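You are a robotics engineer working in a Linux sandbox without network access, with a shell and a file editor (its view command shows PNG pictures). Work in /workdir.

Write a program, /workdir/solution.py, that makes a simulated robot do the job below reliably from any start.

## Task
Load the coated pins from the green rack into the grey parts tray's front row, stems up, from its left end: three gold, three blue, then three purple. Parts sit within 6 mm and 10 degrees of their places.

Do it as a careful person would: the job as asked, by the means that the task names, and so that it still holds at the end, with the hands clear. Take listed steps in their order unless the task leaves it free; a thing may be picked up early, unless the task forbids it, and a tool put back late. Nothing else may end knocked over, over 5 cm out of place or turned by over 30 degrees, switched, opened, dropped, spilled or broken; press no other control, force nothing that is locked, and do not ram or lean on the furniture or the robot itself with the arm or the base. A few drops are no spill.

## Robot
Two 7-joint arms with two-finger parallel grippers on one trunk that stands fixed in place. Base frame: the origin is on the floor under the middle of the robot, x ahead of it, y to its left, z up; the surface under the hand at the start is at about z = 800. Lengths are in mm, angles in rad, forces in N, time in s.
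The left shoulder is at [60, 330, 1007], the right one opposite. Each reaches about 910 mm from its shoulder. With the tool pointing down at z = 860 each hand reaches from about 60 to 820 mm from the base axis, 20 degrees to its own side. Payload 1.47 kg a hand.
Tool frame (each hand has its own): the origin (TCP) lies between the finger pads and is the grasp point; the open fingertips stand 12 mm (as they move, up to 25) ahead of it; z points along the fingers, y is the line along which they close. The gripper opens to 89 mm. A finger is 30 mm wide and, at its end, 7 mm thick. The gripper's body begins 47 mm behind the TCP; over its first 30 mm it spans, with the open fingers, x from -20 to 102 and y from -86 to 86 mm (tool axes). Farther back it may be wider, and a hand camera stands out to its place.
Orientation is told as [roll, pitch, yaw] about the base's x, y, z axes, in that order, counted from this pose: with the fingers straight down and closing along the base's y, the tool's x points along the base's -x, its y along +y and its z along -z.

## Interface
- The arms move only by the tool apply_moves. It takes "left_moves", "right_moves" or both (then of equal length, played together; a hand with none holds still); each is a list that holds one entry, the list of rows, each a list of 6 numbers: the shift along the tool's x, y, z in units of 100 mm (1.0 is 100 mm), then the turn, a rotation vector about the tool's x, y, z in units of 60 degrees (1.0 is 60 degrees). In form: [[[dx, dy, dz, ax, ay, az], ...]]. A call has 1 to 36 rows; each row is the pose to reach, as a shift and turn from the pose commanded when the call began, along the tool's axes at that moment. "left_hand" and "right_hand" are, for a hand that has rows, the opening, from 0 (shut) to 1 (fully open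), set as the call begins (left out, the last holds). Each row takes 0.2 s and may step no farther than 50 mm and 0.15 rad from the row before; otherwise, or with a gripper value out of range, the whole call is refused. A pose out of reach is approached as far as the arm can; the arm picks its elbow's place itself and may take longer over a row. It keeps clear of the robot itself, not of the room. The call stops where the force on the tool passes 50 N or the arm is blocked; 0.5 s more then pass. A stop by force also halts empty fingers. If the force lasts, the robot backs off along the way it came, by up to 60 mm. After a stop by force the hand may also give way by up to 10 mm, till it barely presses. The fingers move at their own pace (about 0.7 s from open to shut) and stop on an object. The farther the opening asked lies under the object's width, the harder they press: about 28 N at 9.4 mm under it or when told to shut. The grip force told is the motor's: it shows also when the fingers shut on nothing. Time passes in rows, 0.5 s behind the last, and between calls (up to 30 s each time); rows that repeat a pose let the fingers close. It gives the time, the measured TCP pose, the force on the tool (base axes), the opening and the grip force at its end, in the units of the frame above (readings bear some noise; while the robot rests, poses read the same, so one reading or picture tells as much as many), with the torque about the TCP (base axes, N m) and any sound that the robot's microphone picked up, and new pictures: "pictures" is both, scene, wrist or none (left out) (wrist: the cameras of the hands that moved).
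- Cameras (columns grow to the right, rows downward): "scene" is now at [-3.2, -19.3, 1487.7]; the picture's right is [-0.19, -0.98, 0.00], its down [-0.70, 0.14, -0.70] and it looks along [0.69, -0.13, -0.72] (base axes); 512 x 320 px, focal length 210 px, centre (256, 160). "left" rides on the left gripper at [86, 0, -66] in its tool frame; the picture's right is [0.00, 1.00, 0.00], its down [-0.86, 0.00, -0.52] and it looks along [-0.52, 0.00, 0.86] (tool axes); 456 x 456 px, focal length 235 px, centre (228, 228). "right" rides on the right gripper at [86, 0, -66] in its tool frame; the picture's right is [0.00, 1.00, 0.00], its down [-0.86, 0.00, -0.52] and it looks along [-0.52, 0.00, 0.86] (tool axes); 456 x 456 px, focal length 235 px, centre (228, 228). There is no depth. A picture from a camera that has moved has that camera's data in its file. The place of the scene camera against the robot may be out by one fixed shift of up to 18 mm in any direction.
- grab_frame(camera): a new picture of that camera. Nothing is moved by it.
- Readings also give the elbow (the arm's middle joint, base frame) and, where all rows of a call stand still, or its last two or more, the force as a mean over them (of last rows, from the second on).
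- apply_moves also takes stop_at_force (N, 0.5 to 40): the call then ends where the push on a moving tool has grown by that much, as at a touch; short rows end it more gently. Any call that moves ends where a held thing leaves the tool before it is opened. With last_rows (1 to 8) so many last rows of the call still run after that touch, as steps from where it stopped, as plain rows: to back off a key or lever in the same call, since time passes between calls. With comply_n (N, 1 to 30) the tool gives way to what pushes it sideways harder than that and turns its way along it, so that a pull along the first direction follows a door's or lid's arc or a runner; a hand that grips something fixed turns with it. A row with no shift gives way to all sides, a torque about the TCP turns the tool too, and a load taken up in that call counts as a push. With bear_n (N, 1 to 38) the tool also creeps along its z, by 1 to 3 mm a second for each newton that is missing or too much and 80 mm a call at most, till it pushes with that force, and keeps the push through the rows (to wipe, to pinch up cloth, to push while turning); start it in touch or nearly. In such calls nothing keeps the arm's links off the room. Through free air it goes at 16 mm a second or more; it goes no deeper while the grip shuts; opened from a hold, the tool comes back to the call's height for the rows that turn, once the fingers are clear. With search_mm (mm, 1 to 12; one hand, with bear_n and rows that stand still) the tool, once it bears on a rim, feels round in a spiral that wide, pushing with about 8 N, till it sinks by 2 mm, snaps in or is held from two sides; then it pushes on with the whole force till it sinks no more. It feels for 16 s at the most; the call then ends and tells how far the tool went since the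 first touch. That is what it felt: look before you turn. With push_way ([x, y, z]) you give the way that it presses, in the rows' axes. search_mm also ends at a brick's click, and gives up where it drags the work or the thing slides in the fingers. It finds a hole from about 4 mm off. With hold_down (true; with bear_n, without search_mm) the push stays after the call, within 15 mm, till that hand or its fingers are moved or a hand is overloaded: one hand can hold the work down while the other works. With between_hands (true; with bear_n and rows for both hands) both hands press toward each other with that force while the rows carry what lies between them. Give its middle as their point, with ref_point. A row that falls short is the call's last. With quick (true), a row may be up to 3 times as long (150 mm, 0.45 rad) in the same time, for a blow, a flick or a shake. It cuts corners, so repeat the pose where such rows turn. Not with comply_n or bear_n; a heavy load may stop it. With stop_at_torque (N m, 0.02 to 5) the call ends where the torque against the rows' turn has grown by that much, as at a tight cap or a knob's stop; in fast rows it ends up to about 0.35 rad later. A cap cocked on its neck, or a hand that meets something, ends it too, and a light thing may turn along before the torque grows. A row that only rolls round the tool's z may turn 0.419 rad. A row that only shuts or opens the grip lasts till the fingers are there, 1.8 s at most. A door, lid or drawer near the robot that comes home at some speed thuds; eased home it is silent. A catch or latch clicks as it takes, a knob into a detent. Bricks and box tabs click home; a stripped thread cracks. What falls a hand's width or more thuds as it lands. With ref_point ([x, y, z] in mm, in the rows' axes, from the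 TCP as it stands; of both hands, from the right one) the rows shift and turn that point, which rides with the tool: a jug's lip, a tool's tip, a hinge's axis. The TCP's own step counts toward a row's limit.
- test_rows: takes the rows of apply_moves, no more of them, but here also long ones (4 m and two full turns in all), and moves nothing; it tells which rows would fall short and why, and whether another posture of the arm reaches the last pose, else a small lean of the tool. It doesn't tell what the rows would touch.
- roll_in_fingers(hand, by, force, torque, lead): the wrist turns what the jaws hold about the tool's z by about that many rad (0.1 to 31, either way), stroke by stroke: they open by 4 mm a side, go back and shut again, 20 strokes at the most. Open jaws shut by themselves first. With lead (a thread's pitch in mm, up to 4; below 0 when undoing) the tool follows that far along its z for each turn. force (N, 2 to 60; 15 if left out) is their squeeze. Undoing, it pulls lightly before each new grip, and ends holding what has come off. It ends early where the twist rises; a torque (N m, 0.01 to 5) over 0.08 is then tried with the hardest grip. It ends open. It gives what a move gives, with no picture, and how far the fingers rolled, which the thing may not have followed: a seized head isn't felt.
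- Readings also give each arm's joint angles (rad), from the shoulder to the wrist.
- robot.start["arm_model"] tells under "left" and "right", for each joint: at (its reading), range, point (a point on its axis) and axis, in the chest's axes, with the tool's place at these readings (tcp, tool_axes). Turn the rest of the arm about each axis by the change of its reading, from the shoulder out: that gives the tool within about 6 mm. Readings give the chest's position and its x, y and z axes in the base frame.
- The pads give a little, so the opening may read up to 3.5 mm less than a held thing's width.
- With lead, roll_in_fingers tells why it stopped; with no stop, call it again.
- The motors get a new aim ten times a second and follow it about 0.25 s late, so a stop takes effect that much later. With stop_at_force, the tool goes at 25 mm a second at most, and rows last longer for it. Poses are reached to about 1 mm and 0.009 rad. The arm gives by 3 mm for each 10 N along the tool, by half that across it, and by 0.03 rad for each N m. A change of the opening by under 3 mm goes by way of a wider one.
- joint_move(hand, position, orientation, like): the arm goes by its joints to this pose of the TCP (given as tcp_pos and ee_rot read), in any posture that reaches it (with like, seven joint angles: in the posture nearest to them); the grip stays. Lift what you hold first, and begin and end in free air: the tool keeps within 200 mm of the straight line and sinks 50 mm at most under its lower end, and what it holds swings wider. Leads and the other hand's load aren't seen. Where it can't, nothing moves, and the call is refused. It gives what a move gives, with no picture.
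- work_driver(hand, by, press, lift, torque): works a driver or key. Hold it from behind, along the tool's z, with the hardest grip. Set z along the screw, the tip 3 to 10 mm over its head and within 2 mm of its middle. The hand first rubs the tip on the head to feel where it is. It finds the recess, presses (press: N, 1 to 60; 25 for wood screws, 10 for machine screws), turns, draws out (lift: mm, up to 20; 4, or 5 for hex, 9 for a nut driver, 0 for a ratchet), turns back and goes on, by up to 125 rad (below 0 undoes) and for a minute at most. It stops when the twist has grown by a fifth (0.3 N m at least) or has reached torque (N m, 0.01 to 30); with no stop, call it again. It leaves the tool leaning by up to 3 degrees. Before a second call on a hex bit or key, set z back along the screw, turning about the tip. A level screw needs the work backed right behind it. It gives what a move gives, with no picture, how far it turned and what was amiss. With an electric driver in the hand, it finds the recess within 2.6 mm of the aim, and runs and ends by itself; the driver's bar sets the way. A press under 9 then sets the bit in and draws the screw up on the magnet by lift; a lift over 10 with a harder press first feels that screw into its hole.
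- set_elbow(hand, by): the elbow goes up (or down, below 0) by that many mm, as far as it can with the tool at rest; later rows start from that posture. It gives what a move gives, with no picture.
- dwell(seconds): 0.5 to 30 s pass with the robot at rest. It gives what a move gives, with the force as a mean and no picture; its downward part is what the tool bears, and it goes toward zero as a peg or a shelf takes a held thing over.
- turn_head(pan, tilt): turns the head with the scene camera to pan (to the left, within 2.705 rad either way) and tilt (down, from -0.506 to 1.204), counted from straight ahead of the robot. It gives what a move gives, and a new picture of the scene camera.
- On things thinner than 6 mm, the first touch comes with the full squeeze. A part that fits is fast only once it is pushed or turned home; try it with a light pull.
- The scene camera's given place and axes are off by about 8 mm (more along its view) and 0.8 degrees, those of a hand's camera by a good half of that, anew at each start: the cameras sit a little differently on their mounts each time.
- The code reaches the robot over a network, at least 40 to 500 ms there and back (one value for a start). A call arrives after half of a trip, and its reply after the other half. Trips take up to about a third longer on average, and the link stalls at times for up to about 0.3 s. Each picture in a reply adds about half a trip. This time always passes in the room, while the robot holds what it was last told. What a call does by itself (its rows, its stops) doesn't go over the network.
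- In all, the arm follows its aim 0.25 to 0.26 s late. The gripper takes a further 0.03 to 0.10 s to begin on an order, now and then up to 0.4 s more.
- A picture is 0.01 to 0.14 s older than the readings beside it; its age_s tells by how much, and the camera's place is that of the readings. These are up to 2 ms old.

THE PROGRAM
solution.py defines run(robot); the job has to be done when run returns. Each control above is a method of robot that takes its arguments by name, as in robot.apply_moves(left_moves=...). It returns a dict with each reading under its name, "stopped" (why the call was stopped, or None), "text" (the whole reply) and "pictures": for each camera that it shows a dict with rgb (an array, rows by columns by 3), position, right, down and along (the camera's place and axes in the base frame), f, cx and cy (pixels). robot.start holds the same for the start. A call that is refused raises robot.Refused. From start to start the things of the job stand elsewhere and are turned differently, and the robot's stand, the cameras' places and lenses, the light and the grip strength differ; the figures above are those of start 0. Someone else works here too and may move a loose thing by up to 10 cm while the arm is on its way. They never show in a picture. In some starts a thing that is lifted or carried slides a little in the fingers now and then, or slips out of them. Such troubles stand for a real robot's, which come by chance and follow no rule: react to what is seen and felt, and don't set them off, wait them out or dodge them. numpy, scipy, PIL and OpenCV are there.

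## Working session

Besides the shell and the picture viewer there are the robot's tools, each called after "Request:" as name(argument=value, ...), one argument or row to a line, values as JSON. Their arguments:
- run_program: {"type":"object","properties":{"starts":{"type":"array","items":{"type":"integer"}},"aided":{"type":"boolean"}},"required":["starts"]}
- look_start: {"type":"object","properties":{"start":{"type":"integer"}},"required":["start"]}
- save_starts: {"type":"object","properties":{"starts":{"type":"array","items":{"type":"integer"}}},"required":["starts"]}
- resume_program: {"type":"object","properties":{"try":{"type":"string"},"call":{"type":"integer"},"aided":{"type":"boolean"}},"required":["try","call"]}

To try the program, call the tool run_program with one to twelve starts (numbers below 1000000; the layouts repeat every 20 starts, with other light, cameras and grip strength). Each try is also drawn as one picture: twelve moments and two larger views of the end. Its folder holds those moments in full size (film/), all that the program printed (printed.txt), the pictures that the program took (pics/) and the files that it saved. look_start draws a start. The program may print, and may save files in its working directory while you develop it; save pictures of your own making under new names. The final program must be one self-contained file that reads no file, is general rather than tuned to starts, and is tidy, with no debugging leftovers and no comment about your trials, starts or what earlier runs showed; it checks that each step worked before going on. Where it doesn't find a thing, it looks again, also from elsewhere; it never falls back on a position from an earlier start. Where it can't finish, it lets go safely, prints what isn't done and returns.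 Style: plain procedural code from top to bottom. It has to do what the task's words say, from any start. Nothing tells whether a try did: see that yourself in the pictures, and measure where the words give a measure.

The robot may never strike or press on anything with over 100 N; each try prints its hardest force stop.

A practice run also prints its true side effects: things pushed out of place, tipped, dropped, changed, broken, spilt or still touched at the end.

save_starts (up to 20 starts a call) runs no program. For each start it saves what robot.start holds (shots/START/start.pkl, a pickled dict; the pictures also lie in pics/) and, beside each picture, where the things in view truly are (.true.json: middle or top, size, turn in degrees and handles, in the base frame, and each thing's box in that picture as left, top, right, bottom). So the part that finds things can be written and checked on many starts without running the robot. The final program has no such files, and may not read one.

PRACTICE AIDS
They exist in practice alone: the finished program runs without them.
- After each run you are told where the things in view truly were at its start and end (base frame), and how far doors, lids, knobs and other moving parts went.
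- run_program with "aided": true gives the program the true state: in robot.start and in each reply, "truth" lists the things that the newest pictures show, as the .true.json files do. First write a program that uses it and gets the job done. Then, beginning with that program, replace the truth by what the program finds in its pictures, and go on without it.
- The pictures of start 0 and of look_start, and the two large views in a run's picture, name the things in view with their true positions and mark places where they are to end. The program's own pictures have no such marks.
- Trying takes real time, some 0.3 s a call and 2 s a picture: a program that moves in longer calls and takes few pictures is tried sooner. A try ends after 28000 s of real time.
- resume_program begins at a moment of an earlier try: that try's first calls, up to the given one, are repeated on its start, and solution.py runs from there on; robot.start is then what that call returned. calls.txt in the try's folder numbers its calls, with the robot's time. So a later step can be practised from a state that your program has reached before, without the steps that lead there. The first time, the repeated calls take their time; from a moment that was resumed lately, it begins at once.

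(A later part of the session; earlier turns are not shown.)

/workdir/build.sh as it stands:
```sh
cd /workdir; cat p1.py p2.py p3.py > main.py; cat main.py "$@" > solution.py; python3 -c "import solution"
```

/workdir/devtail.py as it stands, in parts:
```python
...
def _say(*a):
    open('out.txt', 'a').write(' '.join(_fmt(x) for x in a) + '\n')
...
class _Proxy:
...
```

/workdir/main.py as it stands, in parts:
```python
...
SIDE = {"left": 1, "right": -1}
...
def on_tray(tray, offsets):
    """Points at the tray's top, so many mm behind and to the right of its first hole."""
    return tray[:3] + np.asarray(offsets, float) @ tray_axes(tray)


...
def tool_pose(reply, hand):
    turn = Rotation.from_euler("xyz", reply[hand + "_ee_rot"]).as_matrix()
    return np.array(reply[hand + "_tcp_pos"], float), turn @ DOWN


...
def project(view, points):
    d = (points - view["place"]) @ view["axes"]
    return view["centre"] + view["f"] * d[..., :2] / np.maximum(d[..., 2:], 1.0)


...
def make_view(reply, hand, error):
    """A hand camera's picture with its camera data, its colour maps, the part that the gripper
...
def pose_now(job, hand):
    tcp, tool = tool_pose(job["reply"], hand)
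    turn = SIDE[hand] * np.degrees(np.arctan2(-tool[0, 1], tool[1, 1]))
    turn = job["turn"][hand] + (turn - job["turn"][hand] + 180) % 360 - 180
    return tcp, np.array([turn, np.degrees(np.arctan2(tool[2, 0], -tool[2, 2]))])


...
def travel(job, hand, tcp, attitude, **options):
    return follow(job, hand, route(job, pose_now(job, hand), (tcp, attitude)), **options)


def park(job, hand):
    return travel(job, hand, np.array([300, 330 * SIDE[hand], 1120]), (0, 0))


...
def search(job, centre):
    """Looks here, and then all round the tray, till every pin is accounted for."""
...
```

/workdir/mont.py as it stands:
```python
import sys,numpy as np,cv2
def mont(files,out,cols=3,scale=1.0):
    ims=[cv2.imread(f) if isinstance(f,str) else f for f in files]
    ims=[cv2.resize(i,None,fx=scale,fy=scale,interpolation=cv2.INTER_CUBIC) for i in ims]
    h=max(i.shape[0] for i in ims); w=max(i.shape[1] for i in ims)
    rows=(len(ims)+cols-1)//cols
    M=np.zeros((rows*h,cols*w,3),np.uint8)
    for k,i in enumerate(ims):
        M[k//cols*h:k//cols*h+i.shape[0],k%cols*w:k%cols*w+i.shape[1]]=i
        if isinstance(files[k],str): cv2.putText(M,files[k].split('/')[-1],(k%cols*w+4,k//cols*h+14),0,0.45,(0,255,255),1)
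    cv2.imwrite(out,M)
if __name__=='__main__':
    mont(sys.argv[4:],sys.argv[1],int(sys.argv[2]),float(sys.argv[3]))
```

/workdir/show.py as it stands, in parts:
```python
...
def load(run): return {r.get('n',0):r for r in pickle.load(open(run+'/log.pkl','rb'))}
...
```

Request:
run_program(
  starts=[0,1,2,3,4,5],
  aided=true,
)

```text
start 0: the program ran to its end; ended at 239 s after 93 calls; force stops 0; side effects: none; picture: runs/020_start0/film.png
truly, at the start (base frame, mm): coated pin middle [612.0, 21.0, 840.0], turned -90.0 degrees; coated pin middle [544.0, 21.0, 840.0], turned -90.0 degrees; coated pin middle [680.0, 21.0, 840.0], turned -90.0 degrees; coated pin middle [578.0, 21.0, 840.0], turned -90.0 degrees; coated pin middle [646.0, 21.0, 840.0], turned -90.0 degrees; coated pin middle [544.0, -13.0, 840.0], turned -90.0 degrees; coated pin middle [578.0, -13.0, 840.0], turned -90.0 degrees; coated pin middle [646.0, -13.0, 840.0], turned -90.0 degrees; coated pin middle [612.0, -13.0, 840.0], turned -90.0 degrees; parts tray middle [660.0, -256.0, 820.0], turned -89.0 degrees; pin rack middle [615.0, 120.0, 812.0], turned -90.0 degrees; steel pin middle [724.0, -260.0, 855.0], turned -171.0 degrees; steel pin middle [724.0, -281.0, 855.0], turned -134.0 degrees; steel pin middle [723.0, -240.0, 855.0], turned 152.0 degrees; steel pin middle [723.0, -220.0, 855.0], turned 115.0 degrees; steel pin middle [723.0, -199.0, 855.0], turned 78.0 degrees
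truly, at the end (base frame, mm): coated pin middle [571.0, -149.0, 872.0], turned -6.0 degrees; coated pin middle [500.0, 16.0, 815.0], turned -56.0 degrees; coated pin middle [600.0, -126.0, 872.0], turned -27.0 degrees; coated pin middle [551.0, -224.0, 872.0], turned 0.0 degrees; coated pin middle [675.0, -27.0, 830.0], turned -94.0 degrees; coated pin middle [532.0, -235.0, 846.0], turned -2.0 degrees; coated pin middle [538.0, -167.0, 846.0], turned -78.0 degrees; coated pin middle [646.0, -13.0, 840.0], turned -90.0 degrees; coated pin middle [558.0, -261.0, 846.0], turned -61.0 degrees
All nine pins are seen in their places.

start 1: the program ran to its end; ended at 244 s after 94 calls; force stops 0; side effects: none; picture: runs/020_start1/film.png
truly, at the start (base frame, mm): coated pin middle [612.0, 171.0, 840.0], turned -90.0 degrees; coated pin middle [544.0, 171.0, 840.0], turned -90.0 degrees; coated pin middle [680.0, 171.0, 840.0], turned -90.0 degrees; coated pin middle [578.0, 171.0, 840.0], turned -90.0 degrees; coated pin middle [646.0, 171.0, 840.0], turned -90.0 degrees; coated pin middle [544.0, 137.0, 840.0], turned -90.0 degrees; coated pin middle [578.0, 137.0, 840.0], turned -90.0 degrees; coated pin middle [646.0, 137.0, 840.0], turned -90.0 degrees; coated pin middle [612.0, 137.0, 840.0], turned -90.0 degrees; parts tray middle [660.0, -106.0, 820.0], turned -89.0 degrees; pin rack middle [615.0, 270.0, 812.0], turned -90.0 degrees; steel pin middle [724.0, -110.0, 855.0], turned -171.0 degrees; steel pin middle [723.0, -90.0, 855.0], turned 152.0 degrees; steel pin middle [724.0, -131.0, 855.0], turned -134.0 degrees; steel pin middle [723.0, -70.0, 855.0], turned 115.0 degrees; steel pin middle [723.0, -49.0, 855.0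], turned 78.0 degrees
truly, at the end (base frame, mm): coated pin middle [588.0, 61.0, 872.0], turned -147.0 degrees; coated pin middle [462.0, 103.0, 806.0], turned 13.0 degrees; coated pin middle [601.0, 33.0, 846.0], turned -20.0 degrees; coated pin middle [564.0, -52.0, 855.0], turned -169.0 degrees; coated pin middle [575.0, -60.0, 872.0], turned -169.0 degrees; coated pin middle [524.0, 75.0, 806.0], turned 58.0 degrees; coated pin middle [592.0, 102.0, 818.0], turned -67.0 degrees; coated pin middle [593.0, -65.0, 846.0], turned 164.0 degrees; coated pin middle [612.0, 137.0, 840.0], turned -90.0 degrees; pin rack middle [615.0, 270.0, 812.0], turned -90.0 degrees
All nine pins are seen in their places.

start 2: the program ran to its end; ended at 246 s after 99 calls; force stops 0; side effects: none; picture: runs/020_start2/film.png
truly, at the start (base frame, mm): coated pin middle [662.0, 71.0, 840.0], turned -90.0 degrees; coated pin middle [594.0, 71.0, 840.0], turned -90.0 degrees; coated pin middle [730.0, 71.0, 840.0], turned -90.0 degrees; coated pin middle [628.0, 71.0, 840.0], turned -90.0 degrees; coated pin middle [696.0, 71.0, 840.0], turned -90.0 degrees; coated pin middle [594.0, 37.0, 840.0], turned -90.0 degrees; coated pin middle [628.0, 37.0, 840.0], turned -90.0 degrees; coated pin middle [696.0, 37.0, 840.0], turned -90.0 degrees; coated pin middle [662.0, 37.0, 840.0], turned -90.0 degrees; parts tray middle [710.0, -206.0, 820.0], turned -89.0 degrees; steel pin middle [773.0, -170.0, 855.0], turned 115.0 degrees; steel pin middle [773.0, -149.0, 855.0], turned 78.0 degrees; steel pin middle [773.0, -190.0, 855.0], turned 152.0 degrees; steel pin middle [772.0, -129.0, 855.0], turned 41.0 degrees; steel pin middle [774.0, -210.0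, 855.0], turned -171.0 degrees; pin rack middle [665.0, 170.0, 812.0], turned -90.0 degrees
truly, at the end (base frame, mm): coated pin middle [682.0, 80.0, 830.0], turned -72.0 degrees; coated pin middle [615.0, -63.0, 872.0], turned -25.0 degrees; coated pin middle [632.0, -104.0, 846.0], turned -36.0 degrees; coated pin middle [612.0, -39.0, 806.0], turned 98.0 degrees; coated pin middle [648.0, -110.0, 846.0], turned 131.0 degrees; coated pin middle [584.0, -152.0, 846.0], turned -91.0 degrees; coated pin middle [641.0, 12.0, 806.0], turned -90.0 degrees; coated pin middle [653.0, -147.0, 846.0], turned -11.0 degrees; coated pin middle [633.0, -178.0, 846.0], turned 8.0 degrees
All nine pins are seen in their places.

start 3: the program ran to its end; ended at 231 s after 92 calls; force stops 0; side effects: none; picture: runs/020_start3/film.png
truly, at the start (base frame, mm): coated pin middle [662.0, 171.0, 840.0], turned -90.0 degrees; coated pin middle [594.0, 171.0, 840.0], turned -90.0 degrees; coated pin middle [730.0, 171.0, 840.0], turned -90.0 degrees; coated pin middle [628.0, 171.0, 840.0], turned -90.0 degrees; coated pin middle [696.0, 171.0, 840.0], turned -90.0 degrees; coated pin middle [594.0, 137.0, 840.0], turned -90.0 degrees; coated pin middle [628.0, 137.0, 840.0], turned -90.0 degrees; coated pin middle [696.0, 137.0, 840.0], turned -90.0 degrees; coated pin middle [662.0, 137.0, 840.0], turned -90.0 degrees; parts tray middle [710.0, -106.0, 820.0], turned -89.0 degrees
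truly, at the end (base frame, mm): coated pin middle [646.0, 91.0, 831.0], turned 179.0 degrees; coated pin middle [630.0, 89.0, 822.0], turned -77.0 degrees; coated pin middle [666.0, 62.0, 872.0], turned -139.0 degrees; coated pin middle [629.0, 155.0, 856.0], turned -97.0 degrees; coated pin middle [616.0, 8.0, 846.0], turned -89.0 degrees; coated pin middle [582.0, -22.0, 846.0], turned -171.0 degrees; coated pin middle [628.0, 137.0, 840.0], turned -90.0 degrees; coated pin middle [780.0, 141.0, 806.0], turned -87.0 degrees; coated pin middle [497.0, -99.0, 806.0], turned 64.0 degrees
All nine pins are seen in their places.

start 4: the program ran to its end; ended at 278 s after 97 calls; force stops 0; side effects: none; picture: runs/020_start4/film.png
truly, at the start (base frame, mm): coated pin middle [612.0, 21.0, 840.0], turned -90.0 degrees; coated pin middle [544.0, 21.0, 840.0], turned -90.0 degrees; coated pin middle [680.0, 21.0, 840.0], turned -90.0 degrees; coated pin middle [578.0, 21.0, 840.0], turned -90.0 degrees; coated pin middle [646.0, 21.0, 840.0], turned -90.0 degrees; coated pin middle [544.0, -13.0, 840.0], turned -90.0 degrees; coated pin middle [578.0, -13.0, 840.0], turned -90.0 degrees; coated pin middle [646.0, -13.0, 840.0], turned -90.0 degrees; coated pin middle [612.0, -13.0, 840.0], turned -90.0 degrees; pin rack middle [615.0, 120.0, 812.0], turned -90.0 degrees; parts tray middle [660.0, -256.0, 820.0], turned -89.0 degrees; infeed rack middle [612.0, 4.0, 812.0], turned -90.0 degrees; steel pin middle [723.0, -240.0, 855.0], turned 152.0 degrees; steel pin middle [723.0, -220.0, 855.0], turned 115.0 degrees; steel pin middle [724.0, -260.0, 855.0], turned -171.0 degrees; steel pin middle [723.0, -199.0, 855.0], turned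 78.0 degrees
truly, at the end (base frame, mm): coated pin middle [562.0, -201.0, 846.0], turned 89.0 degrees; coated pin middle [553.0, 90.0, 806.0], turned -4.0 degrees; coated pin middle [637.0, -46.0, 806.0], turned -103.0 degrees; coated pin middle [531.0, -168.0, 846.0], turned 100.0 degrees; coated pin middle [650.0, -94.0, 846.0], turned -85.0 degrees; coated pin middle [475.0, -27.0, 806.0], turned 98.0 degrees; coated pin middle [533.0, -264.0, 855.0], turned 4.0 degrees; coated pin middle [535.0, -318.0, 846.0], turned -77.0 degrees; coated pin middle [624.0, -160.0, 846.0], turned 88.0 degrees
All nine pins are seen in their places.

start 5: the program ran to its end; ended at 241 s after 92 calls; force stops 0; side effects: none; picture: runs/020_start5/film.png
truly, at the start (base frame, mm): coated pin middle [612.0, 171.0, 840.0], turned -90.0 degrees; coated pin middle [544.0, 171.0, 840.0], turned -90.0 degrees; coated pin middle [680.0, 171.0, 840.0], turned -90.0 degrees; coated pin middle [578.0, 171.0, 840.0], turned -90.0 degrees; coated pin middle [646.0, 171.0, 840.0], turned -90.0 degrees; coated pin middle [544.0, 137.0, 840.0], turned -90.0 degrees; coated pin middle [578.0, 137.0, 840.0], turned -90.0 degrees; coated pin middle [646.0, 137.0, 840.0], turned -90.0 degrees; coated pin middle [612.0, 137.0, 840.0], turned -90.0 degrees; infeed rack middle [612.0, 154.0, 812.0], turned -90.0 degrees; parts tray middle [660.0, -106.0, 820.0], turned -89.0 degrees; pin rack middle [615.0, 270.0, 812.0], turned -90.0 degrees; steel pin middle [723.0, -49.0, 855.0], turned 78.0 degrees; steel pin middle [722.0, -29.0, 855.0], turned 41.0 degrees; steel pin middle [723.0, -70.0, 855.0], turned 115.0 degrees; steel pin middle [722.0, -9.0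, 855.0], turned 4.0 degrees
truly, at the end (base frame, mm): coated pin middle [573.0, 26.0, 872.0], turned -165.0 degrees; coated pin middle [576.0, 98.0, 818.0], turned -77.0 degrees; coated pin middle [660.0, 93.0, 842.0], turned -166.0 degrees; coated pin middle [570.0, 166.0, 856.0], turned -88.0 degrees; coated pin middle [636.0, 148.0, 856.0], turned -96.0 degrees; coated pin middle [545.0, 60.0, 806.0], turned 70.0 degrees; coated pin middle [576.0, -57.0, 872.0], turned -158.0 degrees; coated pin middle [646.0, 137.0, 840.0], turned -90.0 degrees; coated pin middle [644.0, 109.0, 822.0], turned -126.0 degrees; pin rack middle [615.0, 270.0, 812.0], turned -90.0 degrees
All nine pins are seen in their places.
```

```bash
cd /workdir && cat > t_land.py <<'E'
import pickle,glob,numpy as np
off={0:(0,0),1:(0,150),2:(50,50),3:(50,150),4:(0,0),5:(0,150)}
for s in range(6):
    f=open('runs/020_start%d/stat.pkl'%s,'rb'); R=[]
    while True:
        try: R.append(pickle.load(f))
        except EOFError: break
    o=np.r_[off[s],0]
    print('start',s)
    print('  drops', [ (np.round(r[0]-o).astype(int).tolist()) for r in R if r[0] is not None])
    for t in R[-1][4]:
        if t['name']=='coated pin': print('   ',np.array(t['centre'])-o,t['yaw'],t.get('tilt'),t.get('foot_top_z'))
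E
python3 t_land.py
```

```text
start 0
  drops [[555, 20, 859], [571, -148, 920], [600, -125, 916], [534, -197, 920], [552, -224, 920], [634, -23, 918], [567, -162, 918], [528, -282, 902]]
    [ 571. -149.  872.] -6.0 0 [840.0, 905.0]
    [500.  16. 815.] -56.0 120 [792.0, 838.0]
    [ 600. -126.  872.] -27.0 0 [840.0, 905.0]
    [ 551. -224.  872.] 0.0 0 [840.0, 905.0]
    [675. -27. 830.] -94.0 90 [822.0, 837.0]
    [ 532. -235.  846.] -2.0 90 [839.0, 853.0]
    [ 538. -167.  846.] -78.0 90 [838.0, 854.0]
    [646. -13. 840.] -90.0 0 [808.0, 873.0]
    [ 558. -261.  846.] -61.0 90 [839.0, 853.0]
start 1
  drops [[545, -21, 919], [588, -89, 919], [592, -142, 921], [555, -100, 920], [566, -202, 919], [574, -208, 922], [581, -55, 920], [582, -250, 920]]
    [588. -89. 872.] -147.0 0 [840.0, 905.0]
    [462. -47. 806.] 13.0 90 [798.0, 814.0]
    [ 601. -117.  846.] -20.0 90 [837.0, 855.0]
    [ 564. -202.  855.] -169.0 0 [823.0, 888.0]
    [ 575. -210.  872.] -169.0 0 [840.0, 905.0]
    [524. -75. 806.] 58.0 90 [798.0, 813.0]
    [592. -48. 818.] -67.0 66 [798.0, 839.0]
    [ 593. -215.  846.] 164.0 90 [839.0, 853.0]
    [612. -13. 840.] -90.0 0 [808.0, 873.0]
start 2
  drops [[565, -112, 920], [601, 22, 888], [603, -125, 916], [569, -202, 920], [575, 25, 918], [578, -197, 916], [574, -11, 887], [583, -199, 918], [597, -224, 916]]
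    [632.  30. 830.] -72.0 90 [822.0, 838.0]
    [ 565. -113.  872.] -25.0 0 [840.0, 905.0]
    [ 582. -154.  846.] -36.0 90 [839.0, 853.0]
    [562. -89. 806.] 98.0 90 [798.0, 815.0]
    [ 598. -160.  846.] 131.0 90 [838.0, 855.0]
    [ 534. -202.  846.] -91.0 90 [839.0, 853.0]
    [591. -38. 806.] -90.0 90 [798.0, 815.0]
    [ 603. -197.  846.] -11.0 90 [837.0, 854.0]
    [ 583. -228.  846.] 8.0 90 [839.0, 853.0]
start 3
  drops [[548, -20, 921], [607, -37, 920], [616, -88, 920], [530, -211, 884], [578, 5, 922], [602, -144, 922], [547, -283, 917], [643, -14, 917]]
    [596. -59. 831.] 179.0 27 [799.0, 864.0]
    [580. -61. 822.] -77.0 58 [798.0, 846.0]
    [616. -88. 872.] -139.0 0 [840.0, 905.0]
    [579.   5. 856.] -97.0 0 [824.0, 889.0]
    [ 566. -142.  846.] -89.0 90 [838.0, 854.0]
    [ 532. -172.  846.] -171.0 90 [839.0, 853.0]
    [578. -13. 840.] -90.0 0 [808.0, 873.0]
    [730.  -9. 806.] -87.0 90 [798.0, 815.0]
    [ 447. -249.  806.] 64.0 90 [798.0, 814.0]
start 4
  drops [[544, 18, 891], [527, -159, 903], [651, -23, 917], [565, -143, 922], [568, -167, 920], [613, -97, 919], [532, -265, 921], [591, -136, 921], [571, -302, 921]]
    [ 562. -201.  846.] 89.0 90 [838.0, 854.0]
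    [553.  90. 806.] -4.0 90 [798.0, 815.0]
    [637. -46. 806.] -103.0 90 [798.0, 815.0]
    [ 531. -168.  846.] 100.0 90 [839.0, 853.0]
    [650. -94. 846.] -85.0 90 [838.0, 854.0]
    [475. -27. 806.] 98.0 90 [800.0, 812.0]
    [ 533. -264.  855.] 4.0 0 [823.0, 888.0]
    [ 535. -318.  846.] -77.0 90 [837.0, 854.0]
    [ 624. -160.  846.] 88.0 90 [838.0, 854.0]
start 5
  drops [[563, -84, 922], [573, -126, 921], [652, -25, 921], [552, -29, 921], [571, 15, 859], [636, -2, 921], [577, -208, 917], [605, -48, 922]]
    [ 573. -124.  872.] -165.0 0 [840.0, 905.0]
    [576. -52. 818.] -77.0 68 [799.0, 836.0]
    [660. -57. 842.] -166.0 66 [821.0, 863.0]
    [570.  16. 856.] -88.0 0 [824.0, 889.0]
    [636.  -2. 856.] -96.0 0 [824.0, 889.0]
    [545. -90. 806.] 70.0 90 [798.0, 814.0]
    [ 576. -207.  872.] -158.0 0 [840.0, 905.0]
    [646. -13. 840.] -90.0 0 [808.0, 873.0]
    [644. -41. 822.] -126.0 58 [799.0, 845.0]
```

View /workdir/runs/020_start5/film.png

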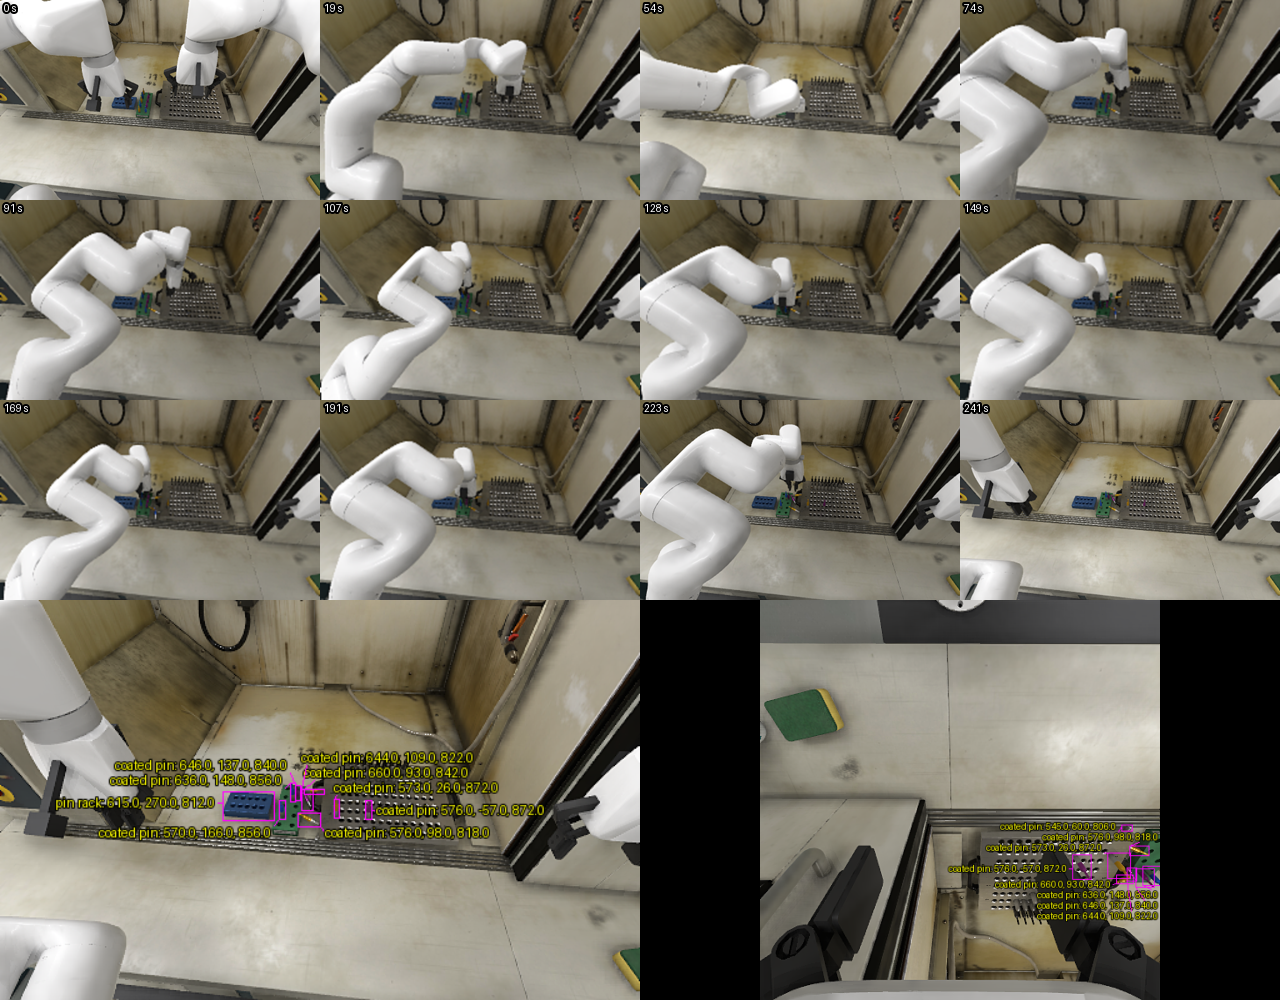

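```bash
cd /workdir && python3 - <<'E'
import pickle,json,glob
L=pickle.load(open('runs/020_start5/log.pkl','rb'))
for t in L[0]['truth']:
    if 'pin' != t['name'][-3:]: print(t)
E
cat exptail.py; cat show.py
```

```text
{'name': 'infeed rack', 'centre': [612.0, 154.0, 812.0], 'size': [68.0, 170.0, 24.0], 'yaw': -90.0, 'tilt': 0, 'foot_top_z': [800.0, 824.0]}
{'name': 'parts tray', 'centre': [660.0, -106.0, 820.0], 'size': [422.0, 283.0, 40.0], 'yaw': -89.0, 'tilt': 0, 'foot_top_z': [800.0, 840.0], 'handles': [[657.0, 92.0, 828.0], [663.0, -304.0, 828.0]]}
{'name': 'pin rack', 'centre': [615.0, 270.0, 812.0], 'size': [125.0, 75.0, 25.0], 'yaw': -90.0, 'tilt': 0, 'foot_top_z': [800.0, 825.0]}

def run(robot):
    robot=_Proxy(robot)
    job = dict(robot=robot, reply=robot.start, hand="right", turn=dict(left=0.0, right=0.0), error={},
               aim={hand: tool_pose(robot.start, hand) for hand in SIDE},
               tray=np.array([580.8,-91.6,840,np.radians(1)]), tray_seen=False,
               racks=[], pins=[], held=None, spot=None, failed=[])
    for h in SIDE: park(job,h)
    hand='right'
    calibrate(job,hand)
    look_from(job,hand,np.array([690.,0,1010]),(180,25)); look_from(job,hand,np.array([620.,20,1000]),(180,5)); look_from(job,hand,np.array([690.,70,1000]),(90,0))
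    _say('X err',job['error'])
    for x,y in ((708,-6),(708,-28),(640,-28)):
        travel(job,hand,np.array([x,y,900.]),(180,0),opening=0)
        move(job,hand,[(np.array([x,y,828.]),(180,0))],step=2,touch=2)
        _say('X top',x,y,pose_now(job,hand)[0]-FINGERTIP*UP,job['reply']['stopped'] is not None)
    for turn,op in ((90,0),(90,20),(0,0)):
        x=185
        travel(job,hand,np.array([x,-150,860.]),(turn,0),opening=op)
        for d in ((4,12,20,26,32,38,44,50,55,60,65) if turn else (4,20,40,55,65)):
            if d==4: x=185
            z=800+FINGERTIP-d
            move(job,hand,[(np.array([x,-150,pose_now(job,hand)[0][2]]),(turn,0)),(np.array([x,-150,z]),(turn,0))],step=4,touch=5)
            move(job,hand,[(np.array([x+45,-150,z]),(turn,0))],step=1.5,touch=2)
            p=pose_now(job,hand)[0]; _say('X side',turn,op,d,p,round(800+FINGERTIP-p[2],1),np.array(job['reply']['right_wrist_force']))
            x=p[0]-14
        move(job,hand,[(np.array([x,-150,z]),(turn,0))])
    park(job,hand)
    pickle.dump([robot.start] + _LOG, open('log.pkl', 'wb'))
import pickle,sys,numpy as np,cv2
from mont import mont
def load(run): return {r.get('n',0):r for r in pickle.load(open(run+'/log.pkl','rb'))}
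if __name__=='__main__':
    L=load(sys.argv[1]); ims=[]
    crop=int(sys.argv[2])
    for n in map(int,sys.argv[3:]):
        r=L[n]; im=list(r['pictures'].values())[0]['rgb'][...,::-1]
        a=(456-crop)//2
        im=cv2.resize(im[a:a+crop,a:a+crop],(600,600),interpolation=cv2.INTER_CUBIC)
        cv2.putText(im,str(n),(5,20),0,0.7,(0,255,255),2); ims.append(im)
    mont(ims,'m.png',3,1)
```

```bash
cd /workdir && grep "^X top\|^X side" runs/019_start2/out.txt | cut -c1-150; cat > exptail.py <<'E'

def run(robot):
    robot=_Proxy(robot)
    job = dict(robot=robot, reply=robot.start, hand="right", turn=dict(left=0.0, right=0.0), error={},
               aim={hand: tool_pose(robot.start, hand) for hand in SIDE},
               tray=np.array([580.8,-91.6,840,np.radians(1)]), tray_seen=False,
               racks=[], pins=[], held=None, spot=None, failed=[])
    for h in SIDE: park(job,h)
    hand='right'
    for tcp,att in (((480,-30,850),(0,-60)),((470,-30,845),(180,65)),((500,-20,840),(150,60)),((520,-10,840),(0,-35))):
        if att[0]==0: continue
        travel(job,hand,np.array(tcp,float),att,look=True,opening=89)
        _say('X',pose_now(job,hand))
    park(job,hand)
    travel(job,hand,np.array([490.,-20,850]),(0,0),look=True,opening=89)
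    travel(job,hand,np.array([490.,-20,850]),(0,-25),look=True,opening=89)
    travel(job,hand,np.array([520.,0,850]),(-35,-25),look=True,opening=89)
    park(job,hand)
    pickle.dump([robot.start] + _LOG, open('log.pkl', 'wb'))
E
sh build.sh devtail.py exptail.py
```

```text
X top 708 -6 [701.6, -8.8, 835.9] True
X top 708 -28 [702.6, -15.0, 835.9] True
X top 640 -28 [677.5, -20.7, 836.8] True
X side 90 0 4 [213.1, -149.0, 820.8] 3.7 [-0.8, 0.5, -0.2]
X side 90 0 12 [206.9, -150.1, 812.9] 11.6 [-0.4, 0.4, 0.4]
X side 90 0 20 [206.9, -149.5, 804.1] 20.4 [-0.1, -0.3, 0.3]
X side 90 0 26 [206.9, -150.8, 798.8] 25.7 [-0.2, 0.9, -0.3]
X side 90 0 32 [206.8, -150.5, 792.5] 32.0 [-1.0, 0.2, 1.0]
X side 90 0 38 [206.7, -149.0, 786.5] 38.0 [1.0, 0.0, -0.4]
X side 90 0 44 [203.5, -150.5, 780.9] 43.6 [-0.8, -1.0, -1.2]
X side 90 0 50 [197.0, -149.2, 774.3] 50.2 [-0.2, -0.5, -0.6]
X side 90 0 55 [193.3, -149.7, 770.0] 54.5 [0.0, -0.1, -0.2]
X side 90 0 60 [181.2, -150.8, 766.9] 57.6 [-0.4, 0.0, 0.5]
X side 90 0 65 [178.8, -150.0, 766.0] 58.5 [-0.1, -1.1, 0.0]
X side 90 20 4 [202.2, -150.2, 817.9] 6.6 [-1.2, -1.0, 0.9]
X side 90 20 12 [196.0, -149.5, 813.2] 11.3 [-1.8, 0.2, 1.0]
X side 90 20 20 [195.7, -150.1, 804.9] 19.6 [-0.9, 0.2, 0.4]
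X side 90 20 26 [195.8, -150.7, 798.4] 26.1 [-1.2, 0.6, 0.7]
X side 90 20 32 [195.8, -149.7, 792.6] 31.9 [-1.0, 0.5, 0.4]
X side 90 20 38 [195.7, -150.5, 786.6] 37.9 [0.0, 0.5, 0.7]
X side 90 20 44 [191.8, -149.5, 781.1] 43.4 [-0.8, 0.7, 0.9]
X side 90 20 50 [184.2, -150.1, 773.1] 51.4 [-0.5, 0.4, 0.4]
X side 90 20 55 [181.5, -150.1, 770.6] 53.9 [-0.9, 0.0, 0.7]
X side 90 20 60 [167.1, -149.6, 769.5] 55.0 [0.7, -0.2, 0.0]
X side 90 20 65 [167.1, -149.6, 769.5] 55.0 [-0.2, 0.3, -0.1]
X side 0 0 4 [204.9, -149.4, 819.4] 5.1 [-0.5, 0.6, -0.3]
X side 0 0 20 [205.0, -150.4, 805.3] 19.2 [0.4, 0.3, 0.0]
X side 0 0 40 [204.1, -150.5, 784.0] 40.5 [0.0, 0.6, 0.0]
X side 0 0 55 [204.1, -149.9, 769.7] 54.8 [-0.6, -0.3, -0.5]
X side 0 0 65 [204.0, -149.9, 759.4] 65.1 [-0.5, -0.2, 0.1]
```

Request:
run_program(
  starts=[2],
  aided=true,
)

```text
start 2: the program ran to its end; ended at 44 s after 12 calls; force stops 0; side effects: none; picture: runs/021_start2/film.png
truly, at the start (base frame, mm): coated pin middle [662.0, 71.0, 840.0], turned -90.0 degrees; coated pin middle [594.0, 71.0, 840.0], turned -90.0 degrees; coated pin middle [730.0, 71.0, 840.0], turned -90.0 degrees; coated pin middle [628.0, 71.0, 840.0], turned -90.0 degrees; coated pin middle [696.0, 71.0, 840.0], turned -90.0 degrees; coated pin middle [594.0, 37.0, 840.0], turned -90.0 degrees; coated pin middle [628.0, 37.0, 840.0], turned -90.0 degrees; coated pin middle [696.0, 37.0, 840.0], turned -90.0 degrees; coated pin middle [662.0, 37.0, 840.0], turned -90.0 degrees; parts tray middle [710.0, -206.0, 820.0], turned -89.0 degrees; steel pin middle [773.0, -170.0, 855.0], turned 115.0 degrees; steel pin middle [773.0, -149.0, 855.0], turned 78.0 degrees; steel pin middle [773.0, -190.0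, 855.0], turned 152.0 degrees; steel pin middle [772.0, -129.0, 855.0], turned 41.0 degrees; steel pin middle [774.0, -210.0, 855.0], turned -171.0 degrees; pin rack middle [665.0, 170.0, 812.0], turned -90.0 degrees
truly, at the end (base frame, mm): coated pin middle [662.0, 71.0, 840.0], turned -90.0 degrees; coated pin middle [594.0, 71.0, 840.0], turned -90.0 degrees; coated pin middle [730.0, 71.0, 840.0], turned -90.0 degrees; coated pin middle [628.0, 71.0, 840.0], turned -90.0 degrees; coated pin middle [696.0, 71.0, 840.0], turned -90.0 degrees; coated pin middle [594.0, 37.0, 840.0], turned -90.0 degrees; coated pin middle [628.0, 37.0, 840.0], turned -90.0 degrees; coated pin middle [696.0, 37.0, 840.0], turned -90.0 degrees; coated pin middle [662.0, 37.0, 840.0], turned -90.0 degrees
```

```bash
cd /workdir && python3 - <<'E'
from show import *
L=load('runs/021_start2'); ns=[n for n,r in L.items() if n and r.get('pictures')]
print(ns)
import os; os.system('python3 show.py runs/021_start2 456 '+' '.join(map(str,ns)))
E
```

```text
[5, 7, 9, 10, 11]
```

View /workdir/m.png

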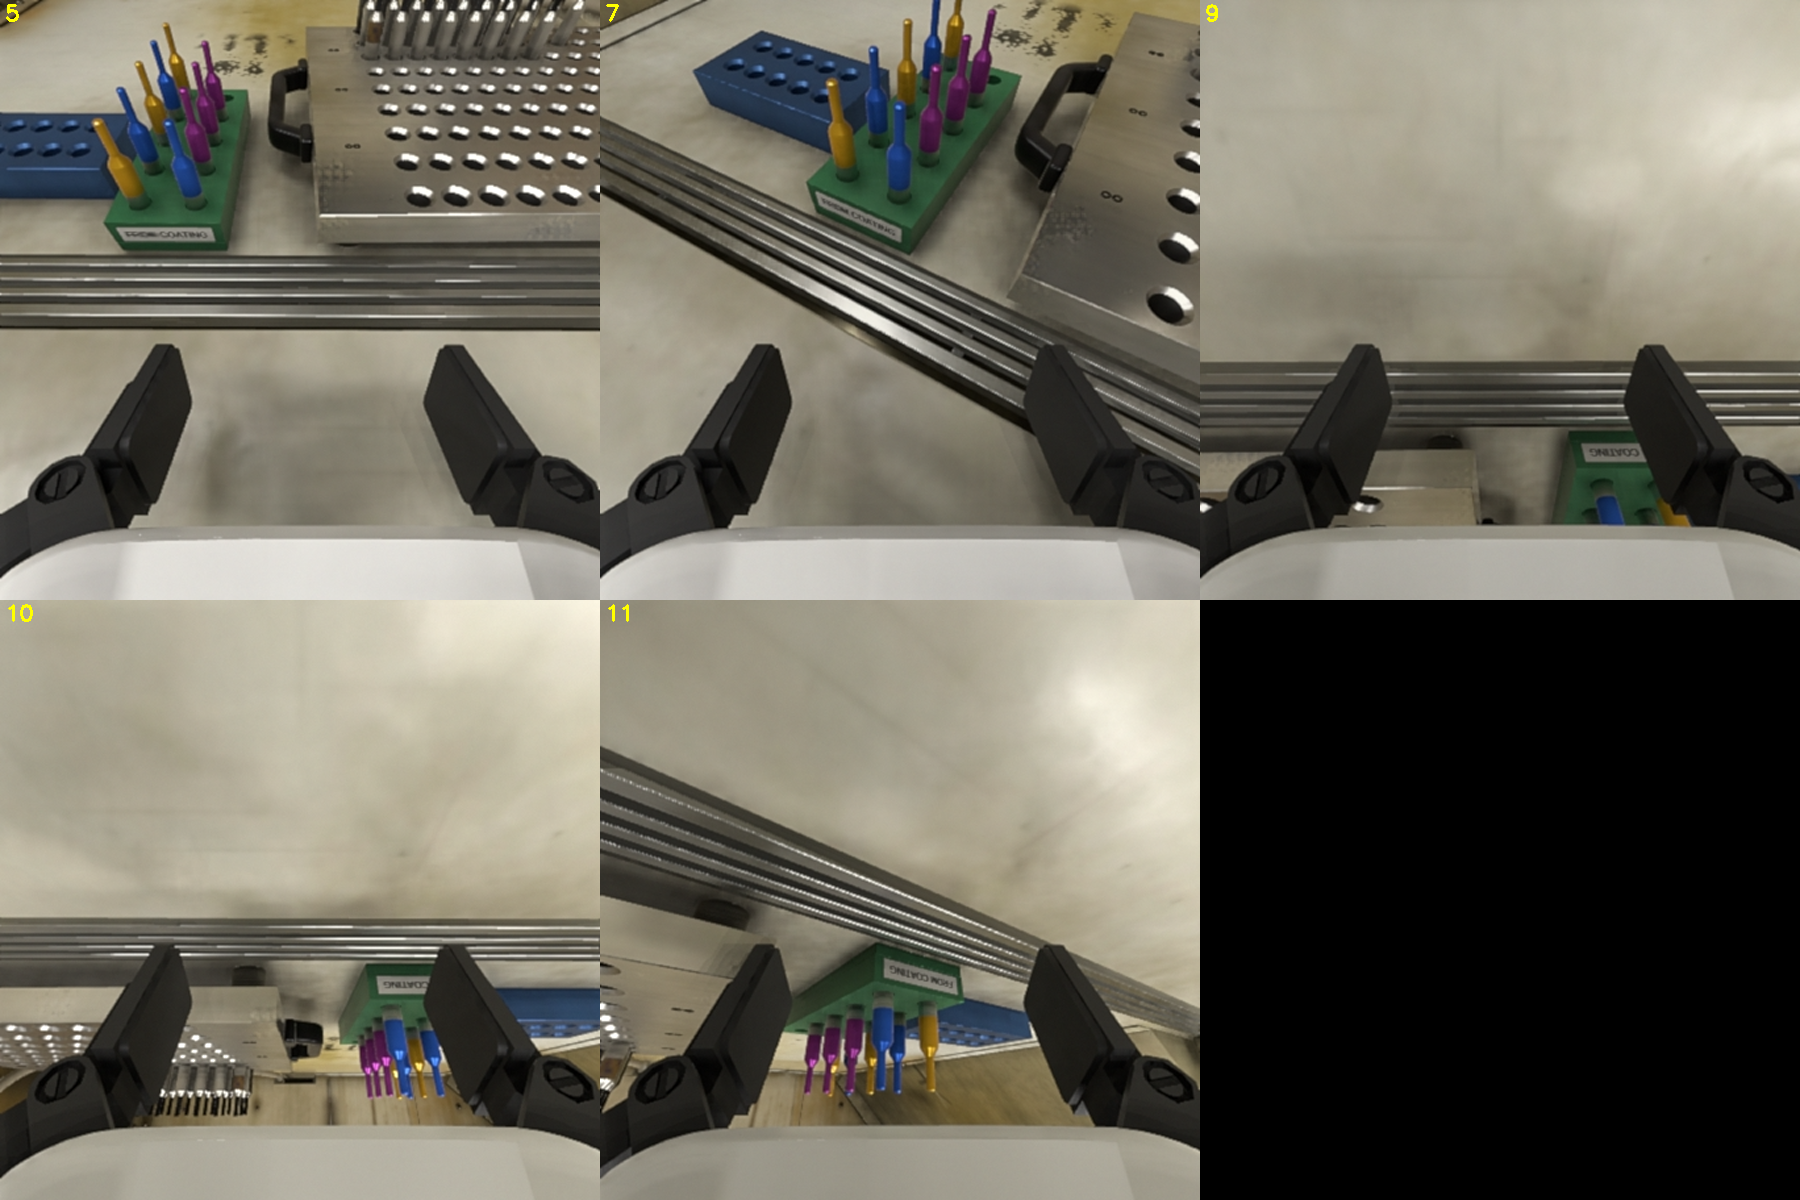

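```bash
cd /workdir && grep "X err" runs/019_start2/out.txt; python3 - <<'E'
from show import *
from main import *
L=load('runs/019_start2'); ns=[n for n,r in L.items() if n and r.get('pictures')]
print(ns)
import re
err=np.array(eval(re.search(r'\[.*\]',[l for l in open('runs/019_start2/out.txt') if 'X err' in l][0])[0]))
tray=np.array([580.8,-91.6,840,np.radians(1)])
ims=[]
for n in ns[-3:]:
    v=make_view(L[n],'right',err); print(v['place'])
    b,r=np.mgrid[230:-40:-1/3,-130:20:1/3]
    P=on_tray(tray,np.stack([b,r],-1)); P[...,2]=830
    px=project(v,P).astype(np.float32)
    im=cv2.remap(L[n]['pictures']['right']['rgb'][...,::-1].copy(),px[...,0],px[...,1],cv2.INTER_CUBIC)
    im=(255*(im/255.)**0.6).astype(np.uint8)
    for B in range(-40,231,20):
        y=int((230-B)*3); cv2.line(im,(0,y),(450,y),(0,255,255),1) if B%40==0 else None; cv2.putText(im,str(B),(0,y-2),0,0.4,(0,0,255),1)
    for R in range(-120,21,20):
        x=int((R+130)*3); cv2.line(im,(x,0),(x,810),(0,255,255),1); cv2.putText(im,str(R),(x+2,805),0,0.4,(0,0,255),1)
    ims.append(im)
cv2.imwrite('m.png',np.concatenate(ims,1))
E
```

```text
X err {right=[-3.8, 5.6, -2.0, -5.9, 5.3, -5.7]}
[3, 4, 5, 6, 7, 8, 9, 10]
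[ 684.51993641    3.63000376 1012.74181437]
[ 615.92649153   24.77172548 1003.83882004]
[ 657.68109451   55.65464776 1004.89263722]
```

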